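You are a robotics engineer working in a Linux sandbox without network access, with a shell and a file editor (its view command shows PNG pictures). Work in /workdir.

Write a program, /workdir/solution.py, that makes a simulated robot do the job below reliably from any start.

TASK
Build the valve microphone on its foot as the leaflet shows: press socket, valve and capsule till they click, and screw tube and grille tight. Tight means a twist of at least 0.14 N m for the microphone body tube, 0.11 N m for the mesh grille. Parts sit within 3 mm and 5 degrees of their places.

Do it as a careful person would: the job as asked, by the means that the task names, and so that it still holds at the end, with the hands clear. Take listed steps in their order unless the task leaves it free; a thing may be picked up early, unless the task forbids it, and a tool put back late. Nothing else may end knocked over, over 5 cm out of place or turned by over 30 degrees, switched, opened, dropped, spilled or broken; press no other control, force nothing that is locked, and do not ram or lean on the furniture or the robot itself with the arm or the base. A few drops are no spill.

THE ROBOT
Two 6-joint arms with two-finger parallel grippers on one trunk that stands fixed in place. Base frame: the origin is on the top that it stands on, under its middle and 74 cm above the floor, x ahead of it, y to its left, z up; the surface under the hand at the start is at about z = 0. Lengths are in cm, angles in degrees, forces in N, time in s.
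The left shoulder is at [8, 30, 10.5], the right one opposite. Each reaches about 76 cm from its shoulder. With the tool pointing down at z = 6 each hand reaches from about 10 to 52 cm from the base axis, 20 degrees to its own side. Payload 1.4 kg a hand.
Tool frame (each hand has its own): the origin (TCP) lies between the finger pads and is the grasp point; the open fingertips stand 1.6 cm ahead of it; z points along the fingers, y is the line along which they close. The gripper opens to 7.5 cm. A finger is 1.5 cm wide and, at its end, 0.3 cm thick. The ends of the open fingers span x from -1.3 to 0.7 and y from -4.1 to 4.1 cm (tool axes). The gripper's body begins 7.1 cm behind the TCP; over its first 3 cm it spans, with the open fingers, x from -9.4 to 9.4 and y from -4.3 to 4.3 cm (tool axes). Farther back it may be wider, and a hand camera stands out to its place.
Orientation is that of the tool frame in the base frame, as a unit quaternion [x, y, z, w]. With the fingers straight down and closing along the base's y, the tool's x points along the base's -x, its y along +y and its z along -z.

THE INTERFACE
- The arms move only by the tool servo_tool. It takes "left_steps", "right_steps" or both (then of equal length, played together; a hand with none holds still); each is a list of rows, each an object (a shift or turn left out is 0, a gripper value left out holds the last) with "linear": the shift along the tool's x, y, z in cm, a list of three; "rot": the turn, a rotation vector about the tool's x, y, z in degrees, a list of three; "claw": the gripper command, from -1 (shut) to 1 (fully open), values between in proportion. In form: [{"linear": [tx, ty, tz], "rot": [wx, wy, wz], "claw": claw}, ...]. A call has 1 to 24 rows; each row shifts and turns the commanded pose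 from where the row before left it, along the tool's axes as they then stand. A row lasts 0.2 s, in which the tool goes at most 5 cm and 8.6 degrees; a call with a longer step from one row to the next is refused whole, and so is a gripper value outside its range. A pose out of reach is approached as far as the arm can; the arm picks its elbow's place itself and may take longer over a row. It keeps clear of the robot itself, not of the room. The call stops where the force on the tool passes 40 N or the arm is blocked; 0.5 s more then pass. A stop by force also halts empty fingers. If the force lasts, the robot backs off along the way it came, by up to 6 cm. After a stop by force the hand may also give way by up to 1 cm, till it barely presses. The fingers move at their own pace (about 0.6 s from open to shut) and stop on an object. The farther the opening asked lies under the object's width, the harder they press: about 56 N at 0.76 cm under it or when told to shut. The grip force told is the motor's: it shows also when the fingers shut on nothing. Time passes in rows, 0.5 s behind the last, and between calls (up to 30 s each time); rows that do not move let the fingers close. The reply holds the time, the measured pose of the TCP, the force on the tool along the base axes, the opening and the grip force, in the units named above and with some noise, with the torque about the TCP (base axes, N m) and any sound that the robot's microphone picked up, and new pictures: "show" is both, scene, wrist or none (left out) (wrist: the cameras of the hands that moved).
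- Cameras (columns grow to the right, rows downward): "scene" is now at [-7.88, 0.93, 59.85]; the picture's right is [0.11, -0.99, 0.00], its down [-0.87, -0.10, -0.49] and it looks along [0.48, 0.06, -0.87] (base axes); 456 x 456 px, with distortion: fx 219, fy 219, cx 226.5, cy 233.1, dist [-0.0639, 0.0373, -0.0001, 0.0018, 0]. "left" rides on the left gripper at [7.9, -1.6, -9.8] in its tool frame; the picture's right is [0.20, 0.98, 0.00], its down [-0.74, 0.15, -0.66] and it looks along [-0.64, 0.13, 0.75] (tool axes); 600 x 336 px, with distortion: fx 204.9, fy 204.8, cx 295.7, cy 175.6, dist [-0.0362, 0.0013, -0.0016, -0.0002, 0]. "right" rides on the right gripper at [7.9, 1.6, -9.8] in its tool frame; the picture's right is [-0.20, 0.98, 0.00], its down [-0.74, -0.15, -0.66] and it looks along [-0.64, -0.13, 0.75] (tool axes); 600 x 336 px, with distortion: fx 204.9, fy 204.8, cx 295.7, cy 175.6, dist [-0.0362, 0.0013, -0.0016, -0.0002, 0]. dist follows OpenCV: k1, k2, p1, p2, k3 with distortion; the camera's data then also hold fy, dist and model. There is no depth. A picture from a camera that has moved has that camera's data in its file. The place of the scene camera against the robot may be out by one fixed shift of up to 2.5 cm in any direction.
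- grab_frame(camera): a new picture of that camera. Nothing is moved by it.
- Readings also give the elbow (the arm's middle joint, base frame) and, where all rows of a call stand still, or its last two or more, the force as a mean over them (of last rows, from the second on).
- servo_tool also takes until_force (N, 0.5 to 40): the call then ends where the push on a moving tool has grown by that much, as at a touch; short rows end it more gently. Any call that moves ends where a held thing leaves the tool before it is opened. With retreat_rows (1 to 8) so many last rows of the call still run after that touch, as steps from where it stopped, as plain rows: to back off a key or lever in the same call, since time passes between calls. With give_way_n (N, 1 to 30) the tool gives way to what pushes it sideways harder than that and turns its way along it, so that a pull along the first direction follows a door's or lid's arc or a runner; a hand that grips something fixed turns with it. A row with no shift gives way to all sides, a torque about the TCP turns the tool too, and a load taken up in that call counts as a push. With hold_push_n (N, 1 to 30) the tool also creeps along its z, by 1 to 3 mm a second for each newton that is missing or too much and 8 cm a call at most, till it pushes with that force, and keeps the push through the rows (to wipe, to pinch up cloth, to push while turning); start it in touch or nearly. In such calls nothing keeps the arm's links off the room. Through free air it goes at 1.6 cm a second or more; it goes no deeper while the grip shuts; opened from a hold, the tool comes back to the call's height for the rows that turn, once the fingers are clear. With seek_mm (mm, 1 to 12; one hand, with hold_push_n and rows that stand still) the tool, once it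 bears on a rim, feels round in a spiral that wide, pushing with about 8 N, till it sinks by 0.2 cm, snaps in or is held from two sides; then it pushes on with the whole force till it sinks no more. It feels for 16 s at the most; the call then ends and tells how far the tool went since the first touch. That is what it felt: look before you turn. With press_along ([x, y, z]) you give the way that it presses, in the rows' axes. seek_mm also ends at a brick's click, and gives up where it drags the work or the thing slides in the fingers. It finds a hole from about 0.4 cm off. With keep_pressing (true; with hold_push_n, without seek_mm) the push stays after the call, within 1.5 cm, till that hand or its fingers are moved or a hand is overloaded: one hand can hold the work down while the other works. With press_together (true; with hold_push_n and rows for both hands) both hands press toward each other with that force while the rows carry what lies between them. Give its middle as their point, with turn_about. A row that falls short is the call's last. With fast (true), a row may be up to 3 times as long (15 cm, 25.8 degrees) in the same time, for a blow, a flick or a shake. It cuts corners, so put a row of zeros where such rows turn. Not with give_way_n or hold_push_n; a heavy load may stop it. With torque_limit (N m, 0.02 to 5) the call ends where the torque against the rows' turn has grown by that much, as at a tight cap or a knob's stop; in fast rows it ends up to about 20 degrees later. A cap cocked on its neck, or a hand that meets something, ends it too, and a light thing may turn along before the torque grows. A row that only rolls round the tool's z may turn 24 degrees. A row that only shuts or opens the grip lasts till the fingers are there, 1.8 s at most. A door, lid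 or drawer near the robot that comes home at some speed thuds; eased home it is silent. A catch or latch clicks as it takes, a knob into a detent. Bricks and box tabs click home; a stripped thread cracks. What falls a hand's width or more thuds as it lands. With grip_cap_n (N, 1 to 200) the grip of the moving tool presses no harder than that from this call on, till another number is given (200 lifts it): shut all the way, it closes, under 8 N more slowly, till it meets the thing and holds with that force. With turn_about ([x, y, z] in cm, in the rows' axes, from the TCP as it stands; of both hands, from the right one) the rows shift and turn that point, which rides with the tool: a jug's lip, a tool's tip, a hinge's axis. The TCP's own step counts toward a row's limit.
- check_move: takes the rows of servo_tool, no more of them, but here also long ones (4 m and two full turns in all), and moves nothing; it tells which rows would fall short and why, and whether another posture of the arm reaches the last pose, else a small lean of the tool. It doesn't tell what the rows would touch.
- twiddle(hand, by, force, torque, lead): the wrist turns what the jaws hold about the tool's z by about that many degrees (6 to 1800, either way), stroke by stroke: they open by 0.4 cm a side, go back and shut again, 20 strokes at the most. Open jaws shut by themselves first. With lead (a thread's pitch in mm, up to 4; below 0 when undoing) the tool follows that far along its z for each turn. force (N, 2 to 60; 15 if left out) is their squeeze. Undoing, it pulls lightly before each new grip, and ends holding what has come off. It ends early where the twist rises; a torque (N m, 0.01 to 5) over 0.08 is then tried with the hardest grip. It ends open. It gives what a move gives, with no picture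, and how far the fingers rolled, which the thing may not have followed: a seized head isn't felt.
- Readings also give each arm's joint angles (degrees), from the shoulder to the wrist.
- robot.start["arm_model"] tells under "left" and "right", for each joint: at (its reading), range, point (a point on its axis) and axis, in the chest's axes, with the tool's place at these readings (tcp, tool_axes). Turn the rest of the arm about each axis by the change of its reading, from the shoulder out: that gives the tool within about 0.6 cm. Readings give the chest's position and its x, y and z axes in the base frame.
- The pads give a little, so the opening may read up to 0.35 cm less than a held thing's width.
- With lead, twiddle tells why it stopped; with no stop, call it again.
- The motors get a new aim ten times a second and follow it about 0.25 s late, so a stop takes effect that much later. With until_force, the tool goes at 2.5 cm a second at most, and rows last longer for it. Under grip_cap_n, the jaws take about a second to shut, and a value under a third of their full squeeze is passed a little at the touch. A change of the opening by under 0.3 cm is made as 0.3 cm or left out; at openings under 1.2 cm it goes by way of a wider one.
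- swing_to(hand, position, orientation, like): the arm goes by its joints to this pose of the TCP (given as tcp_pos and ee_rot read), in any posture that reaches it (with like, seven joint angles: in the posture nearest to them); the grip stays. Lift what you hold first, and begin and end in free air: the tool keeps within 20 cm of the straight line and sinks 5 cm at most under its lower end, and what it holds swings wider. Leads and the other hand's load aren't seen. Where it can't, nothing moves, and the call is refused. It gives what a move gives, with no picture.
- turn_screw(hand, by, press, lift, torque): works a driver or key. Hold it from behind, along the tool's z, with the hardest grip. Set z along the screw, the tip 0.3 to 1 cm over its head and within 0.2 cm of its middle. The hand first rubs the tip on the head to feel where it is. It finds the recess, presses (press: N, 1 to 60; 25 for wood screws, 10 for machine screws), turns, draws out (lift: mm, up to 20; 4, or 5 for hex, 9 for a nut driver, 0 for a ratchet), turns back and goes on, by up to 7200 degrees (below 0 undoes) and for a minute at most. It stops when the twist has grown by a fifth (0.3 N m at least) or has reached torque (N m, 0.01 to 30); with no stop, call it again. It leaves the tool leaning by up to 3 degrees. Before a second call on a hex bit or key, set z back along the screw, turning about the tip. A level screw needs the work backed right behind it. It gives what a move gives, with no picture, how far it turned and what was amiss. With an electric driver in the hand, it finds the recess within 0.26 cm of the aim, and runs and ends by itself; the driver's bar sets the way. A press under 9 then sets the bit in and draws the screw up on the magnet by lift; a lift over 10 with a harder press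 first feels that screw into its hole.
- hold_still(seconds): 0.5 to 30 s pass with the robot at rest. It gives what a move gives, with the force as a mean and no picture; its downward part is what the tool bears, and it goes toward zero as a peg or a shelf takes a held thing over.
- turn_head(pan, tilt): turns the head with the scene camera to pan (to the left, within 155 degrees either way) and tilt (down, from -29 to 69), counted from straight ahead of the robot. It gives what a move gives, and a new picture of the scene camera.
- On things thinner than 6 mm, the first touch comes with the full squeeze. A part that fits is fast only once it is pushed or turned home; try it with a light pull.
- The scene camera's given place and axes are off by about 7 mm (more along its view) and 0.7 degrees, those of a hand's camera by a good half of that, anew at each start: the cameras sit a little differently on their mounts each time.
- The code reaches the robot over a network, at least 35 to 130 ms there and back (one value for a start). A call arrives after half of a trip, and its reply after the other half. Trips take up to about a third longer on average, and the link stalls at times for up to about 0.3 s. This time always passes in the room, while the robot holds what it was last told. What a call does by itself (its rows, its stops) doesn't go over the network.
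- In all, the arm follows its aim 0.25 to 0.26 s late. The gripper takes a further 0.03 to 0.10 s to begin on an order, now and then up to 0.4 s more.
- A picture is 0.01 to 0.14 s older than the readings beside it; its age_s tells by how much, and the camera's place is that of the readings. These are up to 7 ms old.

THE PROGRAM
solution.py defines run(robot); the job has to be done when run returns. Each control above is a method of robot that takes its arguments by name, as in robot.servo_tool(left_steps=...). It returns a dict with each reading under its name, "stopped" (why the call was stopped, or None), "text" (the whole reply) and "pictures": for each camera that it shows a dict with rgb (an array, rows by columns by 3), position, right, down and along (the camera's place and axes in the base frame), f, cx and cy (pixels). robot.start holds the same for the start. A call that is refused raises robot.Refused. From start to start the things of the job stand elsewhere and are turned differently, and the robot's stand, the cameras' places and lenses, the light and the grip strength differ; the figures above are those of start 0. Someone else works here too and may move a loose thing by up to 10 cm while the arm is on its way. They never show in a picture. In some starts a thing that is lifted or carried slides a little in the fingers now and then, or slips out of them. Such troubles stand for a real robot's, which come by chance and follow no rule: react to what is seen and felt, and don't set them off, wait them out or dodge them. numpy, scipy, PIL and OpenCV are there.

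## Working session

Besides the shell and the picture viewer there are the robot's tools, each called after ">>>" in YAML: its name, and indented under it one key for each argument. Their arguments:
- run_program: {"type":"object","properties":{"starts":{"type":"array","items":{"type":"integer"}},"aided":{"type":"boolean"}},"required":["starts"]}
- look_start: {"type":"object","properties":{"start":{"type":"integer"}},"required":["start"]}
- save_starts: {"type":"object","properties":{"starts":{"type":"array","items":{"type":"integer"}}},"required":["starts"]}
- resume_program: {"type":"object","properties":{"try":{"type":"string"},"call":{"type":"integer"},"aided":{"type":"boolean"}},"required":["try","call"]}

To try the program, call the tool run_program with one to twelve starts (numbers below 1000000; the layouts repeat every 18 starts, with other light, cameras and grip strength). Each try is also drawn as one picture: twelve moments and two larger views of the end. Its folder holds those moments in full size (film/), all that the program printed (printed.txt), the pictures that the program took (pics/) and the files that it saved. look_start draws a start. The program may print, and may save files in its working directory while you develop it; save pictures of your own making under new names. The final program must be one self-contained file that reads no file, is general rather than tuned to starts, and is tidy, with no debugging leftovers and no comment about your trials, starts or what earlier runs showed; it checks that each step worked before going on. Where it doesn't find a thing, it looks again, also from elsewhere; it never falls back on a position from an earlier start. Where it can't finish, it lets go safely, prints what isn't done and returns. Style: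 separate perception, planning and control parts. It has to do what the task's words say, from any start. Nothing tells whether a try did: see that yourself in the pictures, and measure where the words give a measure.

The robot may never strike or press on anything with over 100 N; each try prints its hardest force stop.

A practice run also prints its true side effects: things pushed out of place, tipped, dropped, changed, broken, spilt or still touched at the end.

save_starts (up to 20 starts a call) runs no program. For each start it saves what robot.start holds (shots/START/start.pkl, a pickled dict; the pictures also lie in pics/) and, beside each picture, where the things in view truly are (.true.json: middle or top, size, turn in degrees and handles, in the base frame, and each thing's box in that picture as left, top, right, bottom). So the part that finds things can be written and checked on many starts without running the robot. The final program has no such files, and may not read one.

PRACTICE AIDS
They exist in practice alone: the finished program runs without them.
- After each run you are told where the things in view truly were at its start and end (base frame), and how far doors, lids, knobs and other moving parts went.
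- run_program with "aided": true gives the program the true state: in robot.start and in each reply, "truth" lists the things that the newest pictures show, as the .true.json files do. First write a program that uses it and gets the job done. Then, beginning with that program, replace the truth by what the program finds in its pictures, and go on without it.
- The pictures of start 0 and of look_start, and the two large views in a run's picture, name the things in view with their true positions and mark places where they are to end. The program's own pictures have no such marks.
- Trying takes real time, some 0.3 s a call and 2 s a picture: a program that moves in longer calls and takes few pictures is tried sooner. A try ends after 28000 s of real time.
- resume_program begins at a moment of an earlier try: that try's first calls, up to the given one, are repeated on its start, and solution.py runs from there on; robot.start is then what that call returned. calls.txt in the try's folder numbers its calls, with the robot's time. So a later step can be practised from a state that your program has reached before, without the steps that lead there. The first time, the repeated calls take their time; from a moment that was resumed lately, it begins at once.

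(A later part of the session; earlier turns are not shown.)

View /workdir/pics/m.png

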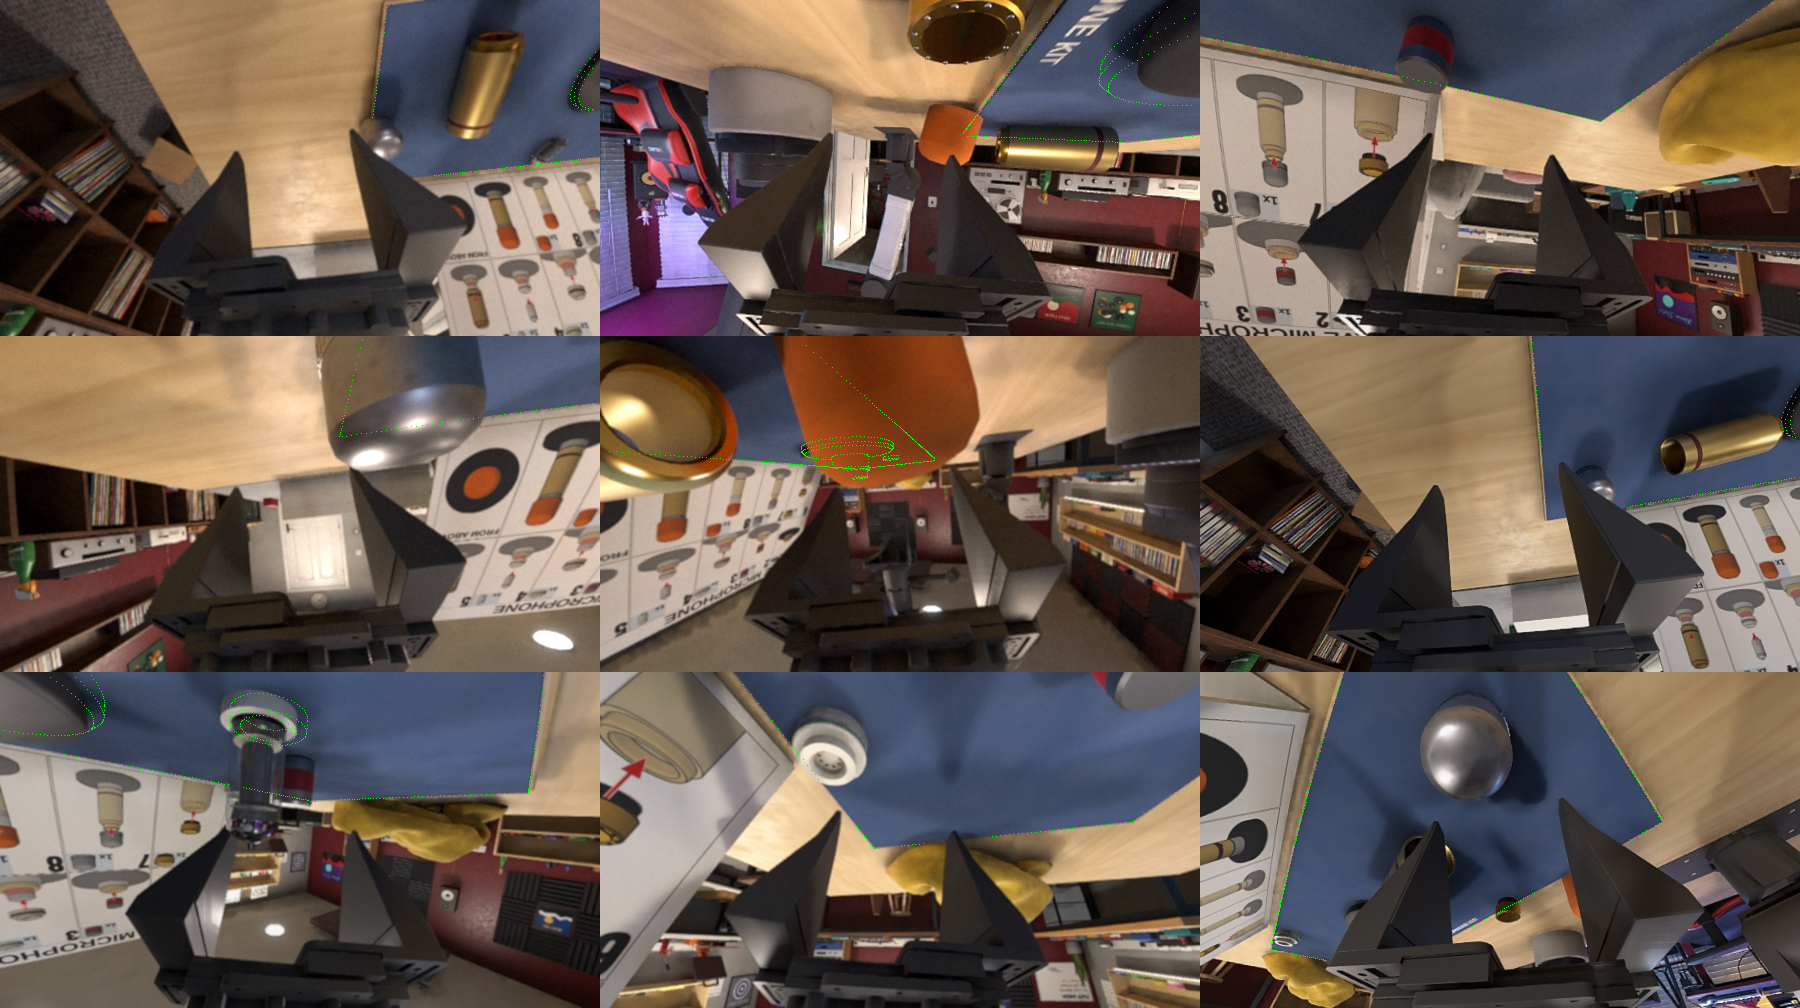

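```bash
cd /workdir; ls -la . dev dev/src runs
```

```text
.:
total 48
drwxr-xr-x  7 agent agent  4096 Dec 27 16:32 .
drwxr-xr-x 22 root  root   4096 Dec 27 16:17 ..
drwxr-xr-x  3 agent agent  4096 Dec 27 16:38 dev
drwxr-xr-x  2 agent agent  4096 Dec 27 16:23 pics
drwxr-xr-x 11 agent agent  4096 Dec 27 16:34 runs
drwxr-xr-x 20 agent agent  4096 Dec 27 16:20 shots
-rw-r--r--  1 agent agent 13113 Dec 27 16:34 solution.py
drwxr-xr-x  3 agent agent  4096 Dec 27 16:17 start0

dev:
total 594300
drwxr-xr-x 3 agent agent      4096 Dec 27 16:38 .
drwxr-xr-x 7 agent agent      4096 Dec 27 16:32 ..
-rw-r--r-- 1 agent agent      5872 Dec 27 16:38 ba.py
-rw-r--r-- 1 agent agent 608480214 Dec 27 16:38 ba0.pkl
-rw-r--r-- 1 agent agent      1482 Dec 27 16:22 ex1.py
-rw-r--r-- 1 agent agent       616 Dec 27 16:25 ex2.py
-rw-r--r-- 1 agent agent       644 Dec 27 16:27 ex3.py
-rw-r--r-- 1 agent agent       751 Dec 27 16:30 ex4.py
-rw-r--r-- 1 agent agent      4028 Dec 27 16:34 ex5.py
-rw-r--r-- 1 agent agent      2013 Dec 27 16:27 ex_base.py
-rw-r--r-- 1 agent agent      1666 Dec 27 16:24 kin.py
-rw-r--r-- 1 agent agent      1572 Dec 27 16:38 lib.py
-rw-r--r-- 1 agent agent       714 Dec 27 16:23 mont.py
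drwxr-xr-x 2 agent agent      4096 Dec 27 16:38 src
-rw-r--r-- 1 agent agent       737 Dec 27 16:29 t1.py
-rw-r--r-- 1 agent agent      1195 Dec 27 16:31 t2.py
-rw-r--r-- 1 agent agent      1464 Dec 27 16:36 t3.py
-rw-r--r-- 1 agent agent      5046 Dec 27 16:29 vis0.py

dev/src:
total 44
drwxr-xr-x 2 agent agent  4096 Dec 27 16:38 .
drwxr-xr-x 3 agent agent  4096 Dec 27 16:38 ..
-rw-r--r-- 1 agent agent   205 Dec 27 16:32 a0_head.py
-rw-r--r-- 1 agent agent  3080 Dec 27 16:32 a_geom.py
-rw-r--r-- 1 agent agent  4609 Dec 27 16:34 b_solid.py
-rw-r--r-- 1 agent agent 10246 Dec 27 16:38 c_view.py
-rw-r--r-- 1 agent agent  5800 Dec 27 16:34 d_arm.py

runs:
total 44
drwxr-xr-x 11 agent agent 4096 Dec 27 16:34 .
drwxr-xr-x  7 agent agent 4096 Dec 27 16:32 ..
drwxr-xr-x  3 agent agent 4096 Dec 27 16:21 002_start1
drwxr-xr-x  4 agent agent 4096 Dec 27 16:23 003_start0
drwxr-xr-x  4 agent agent 4096 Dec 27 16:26 004_start0
drwxr-xr-x  4 agent agent 4096 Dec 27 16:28 005_start0
drwxr-xr-x  4 agent agent 4096 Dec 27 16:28 005_start8
drwxr-xr-x  4 agent agent 4096 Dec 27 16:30 006_start0
drwxr-xr-x  4 agent agent 4096 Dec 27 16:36 007_start0
drwxr-xr-x  4 agent agent 4096 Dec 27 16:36 007_start10
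drwxr-xr-x  4 agent agent 4096 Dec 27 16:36 007_start9
```

```bash
cd /workdir/dev; cat src/a0_head.py src/a_geom.py src/b_solid.py
```

```text
"""Builds the valve microphone on its foot."""

import itertools

import cv2
import numpy as np
from scipy import ndimage
from scipy.spatial import ConvexHull
from scipy.spatial.transform import Rotation

# ======================================================================================================
# Geometry: poses are 4 x 4 matrices, lengths are in cm and angles in degrees
# ======================================================================================================

X, Y, Z = np.eye(3)
DOWN = np.diag([-1.0, 1.0, -1.0])


def unit(v):
    v = np.asarray(v, float)
    return v / np.maximum(np.linalg.norm(v, axis=-1, keepdims=True), 1e-12)


def norm(v):
    return np.linalg.norm(v, axis=-1)


def rot(vector):
    """The rotation matrix of a rotation vector."""
    return Rotation.from_rotvec(np.asarray(vector, float), degrees=True).as_matrix()


def rotvec(matrix):
    return Rotation.from_matrix(matrix).as_rotvec(degrees=True)


def nearest_rotation(matrix):
    u, _, vt = np.linalg.svd(matrix)
    return u @ vt


def pose(position=(0, 0, 0), rotation=None):
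    out = np.eye(4)
    out[:3, 3] = position
    if rotation is not None:
        out[:3, :3] = rotation
    return out


def inv(T):
    return pose(-T[:3, :3].T @ T[:3, 3], T[:3, :3].T)


def apply(T, points):
    return np.asarray(points, float) @ T[:3, :3].T + T[:3, 3]


def shifted(T, shift):
    return pose(T[:3, 3] + shift, T[:3, :3])


def nudged(T, twist):
    """T shifted by twist[:3] and turned about its own origin by twist[3:], both along the outer axes."""
    return pose(T[:3, 3] + twist[:3], rot(twist[3:]) @ T[:3, :3])


def difference(T, reference):
    """The twist that nudges the reference into T."""
    return np.r_[T[:3, 3] - reference[:3, 3], rotvec(T[:3, :3] @ reference[:3, :3].T)]


def turned_about(T, point, vector):
    R = rot(vector)
    return pose(point + R @ (T[:3, 3] - point), R @ T[:3, :3])


def angle_between(a, b):
    return float(np.degrees(np.arccos(np.clip(unit(a) @ unit(b), -1, 1))))


def turn_between(a, b):
    """The smallest rotation vector that takes direction a to direction b."""
    axis = np.cross(a, b)
    if norm(axis) < 1e-9:
        axis = np.cross(a, X if abs(a[0]) < 0.9 else Y)
    return unit(axis) * angle_between(a, b)


def along(position, axis):
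    """A pose whose z is the given axis."""
    return pose(position, rot(turn_between(Z, unit(axis))))


def heading(angle):
    return np.array([np.cos(np.radians(angle)), np.sin(np.radians(angle)), 0.0])


def bearing(v):
    return float(np.degrees(np.arctan2(v[1], v[0])))


def cross_matrix(a):
    return np.array([[0, -a[2], a[1]], [a[2], 0, -a[0]], [-a[1], a[0], 0.0]])


def cylinder_distance(points, base, axis, radius, length):
    """Signed distance from a solid cylinder."""
    offset = points - base
    height = offset @ axis
    radial = np.sqrt(np.maximum((offset * offset).sum(-1) - height * height, 0)) - radius
    axial = np.abs(height - length / 2) - length / 2
    return np.hypot(np.maximum(radial, 0), np.maximum(axial, 0)) + np.minimum(np.maximum(radial, axial), 0)


def box_distance(points, T, half):
    outside = np.abs((points - T[:3, 3]) @ T[:3, :3]) - half
    return norm(np.maximum(outside, 0)) + np.minimum(outside.max(-1), 0)

class Solid:
    """A turned part. Its outline runs from the axis at the bottom, round the outside, to the axis at the top.

    A row holds a corner's radius and height, how plainly that corner shows as an edge, and the paint from there on.
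    """

    def __init__(self, *outline):
        self.corners = np.array([row[:2] for row in outline], float)
        self.plain = np.array([row[2] for row in outline], float)
        self.paints = [row[3] for row in outline[:-1]]
        self.runs = np.diff(self.corners, axis=0)
        self.normals = unit(self.runs[:, ::-1] * [1, -1])
        padded = np.vstack([self.normals[:1], self.normals, self.normals[-1:]])
        self.corner_normals = unit(padded[:-1] + padded[1:])
        self.radius, self.length = self.corners.max(0)

    @staticmethod
    def _spun(flat, angles):
        return np.column_stack([flat[:, 0] * np.cos(angles), flat[:, 0] * np.sin(angles), flat[:, 1]])

    def _along_outline(self, spacing):
        counts = np.ceil(norm(self.runs) / spacing).astype(int)
        index = np.repeat(np.arange(len(counts)), counts)
        share = np.concatenate([(np.arange(n) + 0.5) / n for n in counts])
        return index, self.corners[index] + share[:, None] * self.runs[index], (norm(self.runs) / counts)[index]

    def edges(self, eye, spacing):
        """Points, tangents, normals and weights of the creases and outlines seen from the eye, in own axes."""
        shown = np.flatnonzero(self.plain > 0)
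        counts = np.maximum(np.ceil(2 * np.pi * self.corners[shown, 0] / spacing), 8).astype(int)
        index = np.repeat(shown, counts)
        angles = np.concatenate([np.arange(n) * 2 * np.pi / n for n in counts])
        creases = self._spun(self.corners[index], angles)
        crease_normals = self._spun(self.corner_normals[index], angles)
        crease_tangents = np.column_stack([-np.sin(angles), np.cos(angles), 0 * angles])
        run, flat, lengths = self._along_outline(spacing)
        normal = self.normals[run]
        with np.errstate(divide="ignore", invalid="ignore"):
            cosine = ((flat - [0, eye[2]]) * normal).sum(1) / (normal[:, 0] * norm(eye[:2]))
        grazed = np.tile(np.flatnonzero((np.abs(cosine) < 1) & (normal[:, 0] > 0)), 2)
        turn = np.arctan2(eye[1], eye[0]) + np.arccos(cosine[grazed]) * np.repeat([1, -1], len(grazed) // 2)
        limbs, limb_normals = self._spun(flat[grazed], turn), self._spun(normal[grazed], turn)
        points, normals = np.vstack([creases, limbs]), np.vstack([crease_normals, limb_normals])
        tangents = np.vstack([crease_tangents, unit(np.cross(limb_normals, limbs - eye))])
        weights = np.r_[self.plain[index], np.maximum(lengths[grazed] / spacing, 0.5)]
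        seen = ~self.hides(points + 0.02 * normals, eye)
        return points[seen], tangents[seen], normals[seen], weights[seen]

    def cast(self, origins, directions):
        """How far along each ray the surface is first met, and on which run of the outline."""
        across, up = self.normals.T
        p, d = origins[..., None], directions[..., None]
        level = (self.corners[:-1] * self.normals).sum(1) - up * p[..., 2, :]
        a = across ** 2 * (d[..., 0, :] ** 2 + d[..., 1, :] ** 2) - (up * d[..., 2, :]) ** 2
        b = across ** 2 * (p[..., 0, :] * d[..., 0, :] + p[..., 1, :] * d[..., 1, :]) + up * d[..., 2, :] * level
        c = across ** 2 * (p[..., 0, :] ** 2 + p[..., 1, :] ** 2) - level ** 2
        square = b * b - a * c
        a = np.where(np.abs(a) < 1e-12, 1e-12, a)
        nearest = np.full(square.shape, np.inf)
        for sign in (1, -1):
            t = (-b + sign * np.sqrt(np.maximum(square, 0))) / a
            r = np.hypot(p[..., 0, :] + t * d[..., 0, :], p[..., 1, :] + t * d[..., 1, :]) - self.corners[:-1, 0]
            z = p[..., 2, :] + t * d[..., 2, :] - self.corners[:-1, 1]
            share = (r * self.runs[:, 0] + z * self.runs[:, 1]) / (self.runs ** 2).sum(1)
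            met = (t > 0) & (share >= 0) & (share <= 1) & (np.abs(r * across + z * up) < 1e-3)
            nearest = np.where(met, np.minimum(nearest, t), nearest)
        return nearest.min(-1), nearest.argmin(-1)

    def hides(self, points, eye):
        """Which of the points this solid hides from the eye, all in its own axes."""
        towards, middle = unit(eye - points), Z * self.length / 2
        near = norm(np.cross(middle - points, towards)) < np.hypot(self.radius, self.length / 2)
        hidden = np.zeros(len(points), bool)
        hidden[near] = self.cast(points[near], towards[near])[0] < norm(eye - points[near])
        return hidden
```

```bash
cd /workdir/dev; cat src/c_view.py src/d_arm.py
```

```text
# ======================================================================================================
# Perception: fitting known shapes to the edges in pictures
# ======================================================================================================

FIXED = np.zeros((6, 0))


class Guess:
    """A pose that may be off. Each column of the spread is a twist of one standard deviation."""

    def __init__(self, T, spread=FIXED):
        self.start, self.spread, self.T = T, spread, T
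        self.steps = np.zeros(spread.shape[1])
        self.covariance = spread @ spread.T

    def move_to(self, steps):
        self.steps, self.T = steps, nudged(self.start, self.spread @ steps)


def root_of(covariance):
    values, vectors = np.linalg.eigh(covariance)
    return (vectors * np.sqrt(np.maximum(values, 0)))[:, values > 1e-10]


class View:
    """A picture, its lens, and where its camera was: on a mount that rides on a carrier."""

    def __init__(self, picture, carrier, mount=np.eye(4)):
        self.rgb = picture["rgb"]
        self.smooth = cv2.GaussianBlur(self.rgb.astype(np.float32), (0, 0), 0.6)
        self.size = np.array(self.rgb.shape[1::-1])
        self.focal = np.array([picture["f"], picture.get("fy", picture["f"])], float)
        self.centre = np.array([picture["cx"], picture["cy"]], float)
        self.distortion = np.array(picture.get("dist", np.zeros(5)), float)
        self.carrier, self.mount = carrier, mount
        self.blind = np.zeros(self.rgb.shape[:2], bool)

    @property
    def T(self):
        return self.carrier.T @ self.mount

    @property
    def eye(self):
        return self.T[:3, 3]

    def depth(self, points):
        T = self.T
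        return (points - T[:3, 3]) @ T[:3, 2]

    def project(self, points):
        T = self.T
        local = (points - T[:3, 3]) @ T[:3, :3]
        depth = np.maximum(local[..., 2], 1e-3)
        x, y = local[..., 0] / depth, local[..., 1] / depth
        k1, k2, p1, p2, k3 = self.distortion
        square = np.minimum(x * x + y * y, 4.5)
        gain = 1 + square * (k1 + square * (k2 + square * k3))
        bent = [x * gain + 2 * p1 * x * y + p2 * (square + 2 * x * x),
                y * gain + 2 * p2 * x * y + p1 * (square + 2 * y * y)]
        return np.stack(bent, -1) * self.focal + self.centre

    def rays(self, pixels):
        matrix = np.array([[self.focal[0], 0, self.centre[0]], [0, self.focal[1], self.centre[1]], [0, 0, 1]])
        flat = cv2.undistortPointsIter(np.asarray(pixels, float).reshape(-1, 1, 2), matrix, self.distortion,
                                       None, None, (3, 20, 1e-3)).reshape(-1, 2)
        return unit(np.column_stack([flat, np.ones(len(flat))])) @ self.T[:3, :3].T

    def on_plane(self, pixels, height):
        rays = self.rays(pixels)
        return self.eye + rays * ((height - self.eye[2]) / np.minimum(rays[:, 2:], -1e-3))

    def shows(self, points, border=3):
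        pixels = self.project(points)
        inside = (self.depth(points) > 1) & (pixels > border).all(-1) & (pixels < self.size - 1 - border).all(-1)
        index = np.rint(np.where(inside[..., None], pixels, 0)).astype(int)
        return inside & ~self.blind[index[..., 1], index[..., 0]]

    def colours(self, pixels):
        grid = pixels.reshape(len(pixels), -1, 2).astype(np.float32)
        found = cv2.remap(self.smooth, grid, None, cv2.INTER_LINEAR, borderMode=cv2.BORDER_REPLICATE)
        return found.reshape(*pixels.shape[:-1], 3)


def blueness(colours):
    return (colours[..., 2] - colours[..., 0]) / (colours[..., 2] + colours[..., 0] + 10)


def any_step(before, change, after):
    """How plain a step of colour is. A mere change of shade counts less than one of hue."""
    level = (before + after) / 2
    shade = (change * unit(level)).sum(-1)
    return np.sqrt(np.maximum((change * change).sum(-1) - 0.88 * shade ** 2, 0)) / (norm(level) + 30)


def felt_step(before, change, after):
    """How plainly the blue felt gives way to wood."""
    fits = (blueness(before) > blueness(after) + 0.15) & (blueness(before) > -0.05) & (after[..., 0] > before[..., 0])
    return fits * (change[..., 0] - change[..., 2]) / (norm(before + after) / 2 + 30) / 2


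class EdgeSearch:
    """The steps of colour found across the edges of one item in one view, up to some pixels to either side."""

    def __init__(self, view, item, points, tangents, weights, reach):
        self.view, self.item, self.points = view, item, points
        self.pixels = view.project(points)
        forward = unit(view.project(points + 0.02 * tangents) - self.pixels)
        self.normals = forward[:, ::-1] * [-1, 1]
        offsets = np.arange(-reach - 3, reach + 3.1, 0.5)
        lines = self.pixels[:, None] + offsets[:, None] * self.normals[:, None]
        colours = sum(view.colours(lines + k * forward[:, None]) for k in (-1, 0, 1)) / 3
        plain = item.step(colours[:, :-12], colours[:, 7:-5] - colours[:, 5:-7], colours[:, 12:])
        left, middle, right = plain[:, :-2], plain[:, 1:-1], plain[:, 2:]
        peaks = np.where((middle >= left) & (middle > right), middle, 0)
        places = offsets[7:-7] + 0.25 * (left - right) / np.minimum(left - 2 * middle + right, -1e-9)
        best = np.argsort(-peaks, axis=1)[:, :6]
        self.offsets = np.take_along_axis(places, best, 1).clip(-reach, reach)
        excess = np.maximum(np.take_along_axis(peaks, best, 1) - 0.006, 0)
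        self.strengths = excess / (excess + 0.025)
        self.weights = weights
        self.slopes = np.stack([((view.project(points + 1e-3 * e) - self.pixels) * self.normals).sum(1) * 1e3
                                for e in np.eye(3)], 1)

    def jacobian(self, guess):
        twist = np.hstack([self.slopes, np.radians(np.cross(self.points - guess.T[:3, 3], self.slopes))])
        return twist @ guess.spread

    def matches(self, predicted, blur):
        """For edges expected at these offsets: the offsets of the steps that suit them, and how well they do."""
        suit = self.strengths * np.exp(-0.5 * ((self.offsets - predicted[:, None]) / blur) ** 2)
        total = suit.sum(1)
        return (suit * self.offsets).sum(1) / (total + 1e-9), np.minimum(total, 1)


class Item:
    """A solid at a guessed pose."""

    step = staticmethod(any_step)

    def __init__(self, solid, guess):
        self.solid, self.guess = solid, guess

    @property
    def middle(self):
        return apply(self.guess.T, Z * self.solid.length / 2)

    def edges(self, view):
        T = self.guess.T
        spacing = max(norm(self.middle - view.eye), 6) * 3 / view.focal[0]
        points, tangents, normals, weights = self.solid.edges(apply(inv(T), view.eye), spacing)
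        return apply(T, points), tangents @ T[:3, :3].T, weights

    def hides(self, points, eye):
        back = inv(self.guess.T)
        return self.solid.hides(apply(back, points), apply(back, eye))


def search_edges(view, item, blockers, reach):
    points, tangents, weights = item.edges(view)
    seen = view.shows(points)
    for blocker in blockers:
        if blocker is not item and seen.any():
            seen[seen] = ~blocker.hides(points[seen], view.eye)
    return EdgeSearch(view, item, points[seen], tangents[seen], weights[seen], reach) if seen.sum() > 3 else None


def adjust(sightings, reaches):
    """Moves the guessed poses of views and items till the items' edges lie on steps of colour.

    A sighting is a view, an item and the things that may hide it. Returns each item's support: the mean suit of its
    edges, and how much edge there was to judge by.
    """
    guesses = list({id(g): g for view, item, _ in sightings for g in (view.carrier, item.guess)}.values())
    ends = np.cumsum([0] + [len(g.steps) for g in guesses])
    slots = {id(g): slice(a, b) for g, a, b in zip(guesses, ends, ends[1:])}
    support = {item: np.zeros(2) for _, item, _ in sightings}
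    for reach in reaches:
        searches = [s for s in (search_edges(*sighting, reach) for sighting in sightings) if s]
        jacobians = []
        for search in searches:
            J = np.zeros((len(search.points), ends[-1]))
            J[:, slots[id(search.item.guess)]] += search.jacobian(search.item.guess)
            J[:, slots[id(search.view.carrier)]] -= search.jacobian(search.view.carrier)
            jacobians.append(J)
        steps, change = np.concatenate([g.steps for g in guesses]), np.zeros(ends[-1])
        for blur in np.geomspace(reach / 2.2, max(reach / 5, 0.6), 5):
            stiffness, pull = np.eye(ends[-1]), -steps
            for search, J in zip(searches, jacobians):
                target, suit = search.matches(J @ change, blur)
                weighted = J.T * (search.weights * suit / (suit + 0.25) / (0.3 + blur * blur / 2))
                stiffness, pull = stiffness + weighted @ J, pull + weighted @ target
            change = np.linalg.solve(stiffness, pull)
        doubt = np.linalg.inv(stiffness)
        for guess in guesses:
            slot = slots[id(guess)]
            guess.move_to((steps + change)[slot])
            guess.covariance = guess.spread @ doubt[slot, slot] @ guess.spread.T
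    for search, J in zip(searches, jacobians):
        support[search.item] += [search.weights @ search.matches(J @ change, 0.7)[1], search.weights.sum()]
    return {item: (total / max(amount, 1), amount) for item, (total, amount) in support.items()}


class Felt:
    """The outline of the kit board's blue top."""

    step = staticmethod(felt_step)

    def __init__(self, guess):
        self.guess = guess
        corners = np.array([[-1, -1, 0], [1, -1, 0], [1, 1, 0], [-1, 1, 0], [-1, -1, 0]]) * FELT_HALF + Z * BOARD_TOP
        sides = [(a, b, int(norm(b - a) / 0.4)) for a, b in zip(corners, corners[1:])]
        self.points = np.vstack([a + (b - a) * (np.arange(n)[:, None] + 0.5) / n for a, b, n in sides])
        self.tangents = np.vstack([np.tile(unit(b - a), (n, 1)) for a, b, n in sides])

    def edges(self, view):
        points, tangents = apply(self.guess.T, self.points), self.tangents @ self.guess.T[:3, :3].T
        lengths = norm(view.project(points + 0.4 * tangents) - view.project(points))
        return points, tangents, np.minimum(lengths / 3, 1.5)

# ======================================================================================================
# Planning: the arms' reach and clearance
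# ======================================================================================================


def _finger_points():
    """Points over one finger: tool x, distance outward from its pad, tool z."""
    points = []
    for z, back, thick in ((1.6, -0.6, 0.3), (0.8, -1.3, 0.45), (0, -1.9, 0.6), (-1, -2.8, 0.85), (-2, -3.6, 1.2),
                           (-3.2, -4.8, 1.6), (-4.4, -6.6, 2.0), (-5.4, -9.0, 2.3), (-7.2, -9.4, 2.3)):
        points += [(x, y, z) for x in np.linspace(back, 0.7, int((0.7 - back) / 1.7) + 2) for y in (0, thick)]
    return np.array(points)


FINGER_POINTS = _finger_points()
HAND_BALLS = np.array([(x, y, -8.3, 1.4) for x in (-8, -5.6, -3.2, -0.7) for y in (-3, 0, 3)]
                      + [(-4.4, 0, z, 3.1) for z in (-10.5, -13, -15.5, -18)]
                      + [(-8, 0, -11, 1.6), (1, 0, -12, 1.0), (3.5, 0, -12, 1.0), (6, 0, -11.8, 1.2)])
CAMERA_BALL = np.array([8.5, -1.6, -10.5, 2.2])


class Arm:
    """One arm's joints and links, in the frame of its readings."""

    def __init__(self, model, chest):
        real = [i for i, axis in enumerate(model["axis"]) if norm(axis) > 0.5]
        self.real = real
        self.home = np.array(model["at"])[real]
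        self.limits = np.array(model["range"])[real]
        self.limits[4] = np.clip(self.limits[4], 15, 165)
        self.points = np.array(model["point"])[real] + chest
        self.axes = unit(np.array(model["axis"])[real])
        self.tool = pose(np.array(model["tcp"]) + chest, nearest_rotation(np.array(model["tool_axes"]).T))
        self.side = np.sign(self.points[0, 1])
        self.base = self.points[0] * [1, 1, 0]
        self._cross = np.array([cross_matrix(axis) for axis in self.axes])
        shoulder, elbow, wrist, knuckle = self.points[1:5]
        outward = unit(wrist - elbow)
        links = [(1, shoulder + s * (elbow - shoulder), 4.5) for s in np.linspace(0.2, 1, 5)]
        links += [(2, elbow + s * (wrist - elbow) + 2.5 * (1 - s) * np.cross(outward, Y), 5.5 - 1.5 * s)
                  for s in np.linspace(0, 1, 7)]
        links += [(3, (wrist + knuckle) / 2 + [2, 0, 0], 3.2), (3, knuckle + [1.5, 0, 0], 3.5)]
        self._links = [np.array(column) for column in zip(*links)]

    def _motions(self, q):
        """For each posture and joint, the motion of what follows that joint from the home posture."""
        angles = np.radians(np.atleast_2d(q) - self.home)[..., None, None]
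        R = np.eye(3) + np.sin(angles) * self._cross + (1 - np.cos(angles)) * (self._cross @ self._cross)
        T = np.tile(np.eye(4), (len(R), 6, 1, 1))
        T[..., :3, :3] = R
        T[..., :3, 3] = self.points - np.einsum("njab,jb->nja", R, self.points)
        for joint in range(1, 6):
            T[:, joint] = T[:, joint - 1] @ T[:, joint]
        return T

    def forward(self, q):
        tools = self._motions(q)[:, 5] @ self.tool
        return tools if np.ndim(q) > 1 else tools[0]

    def jacobians(self, q):
        """The tool's poses and their twists for a degree of each joint."""
        T = self._motions(q)
        tools = T[:, 5] @ self.tool
        axes = np.einsum("njab,jb->nja", T[..., :3, :3], self.axes)
        points = np.einsum("njab,jb->nja", T[..., :3, :3], self.points) + T[..., :3, 3]
        linear = np.radians(np.cross(axes, tools[:, None, :3, 3] - points))
        return tools, np.concatenate([linear, axes], -1).transpose(0, 2, 1)

    def inverse(self, targets, seed=None):
        """Postures for a stack of tool poses, and the least room to a joint limit (negative if out of reach)."""
        targets = np.asarray(targets).reshape(-1, 4, 4)
        q = np.array(np.broadcast_to(self._guess(targets) if seed is None else seed, (len(targets), 6)))
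        scale = np.array([1, 1, 1, 0.25, 0.25, 0.25])
        for _ in range(40):
            tools, J = self.jacobians(q)
            turn = rotvec(targets[:, :3, :3] @ tools[:, :3, :3].transpose(0, 2, 1))
            error = np.hstack([targets[:, :3, 3] - tools[:, :3, 3], turn]) * scale
            if np.abs(error).max() < 1e-3:
                break
            J = J * scale[:, None]
            Jt = J.transpose(0, 2, 1)
            step = np.linalg.solve(Jt @ J + 2e-4 * np.eye(6), Jt @ error[..., None])[..., 0]
            q = q + step * np.minimum(1, 25 / np.abs(step).max(1, keepdims=True).clip(1e-9))
            q[:, 5] = (q[:, 5] + 180) % 360 - 180
            q[:, :5] = q[:, :5].clip(self.limits[:5, 0] - 12, self.limits[:5, 1] + 12)
        return q, np.where(np.abs(error).max(1) < 0.02, self.room(q), -90.0)

    def _guess(self, targets):
        q = np.tile([0.0, 10, 95, 60, 90, 0], (len(targets), 1))
        wrists = targets[:, :3, 3] - 4.4 * targets[:, :3, 0] - 16 * targets[:, :3, 2] - self.base
        q[:, 0] = np.degrees(np.arctan2(wrists[:, 1], wrists[:, 0])) * self.axes[0, 2]
        return q

    def room(self, q):
        return np.minimum(q - self.limits[:, 0], self.limits[:, 1] - q).min(-1)

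    def link_balls(self, q):
        """Balls that cover the upper arm, the forearm and the wrist: middles for each posture, and radii."""
        joints, middles, radii = self._links
        T = self._motions(q)[:, joints]
        return np.einsum("nkab,kb->nka", T[..., :3, :3], middles) + T[..., :3, 3], radii

    def hand_balls(self, width):
        """Balls that cover the hand, in the tool's axes, the fingers first: middles and radii."""
        finger = FINGER_POINTS + [0, width / 2, 0]
        balls = np.vstack([HAND_BALLS, CAMERA_BALL * [1, self.side, 1, 1]])
        return np.vstack([finger, finger * [1, -1, 1], balls[:, :3]]), np.r_[np.zeros(2 * len(finger)), balls[:, 3]]
```

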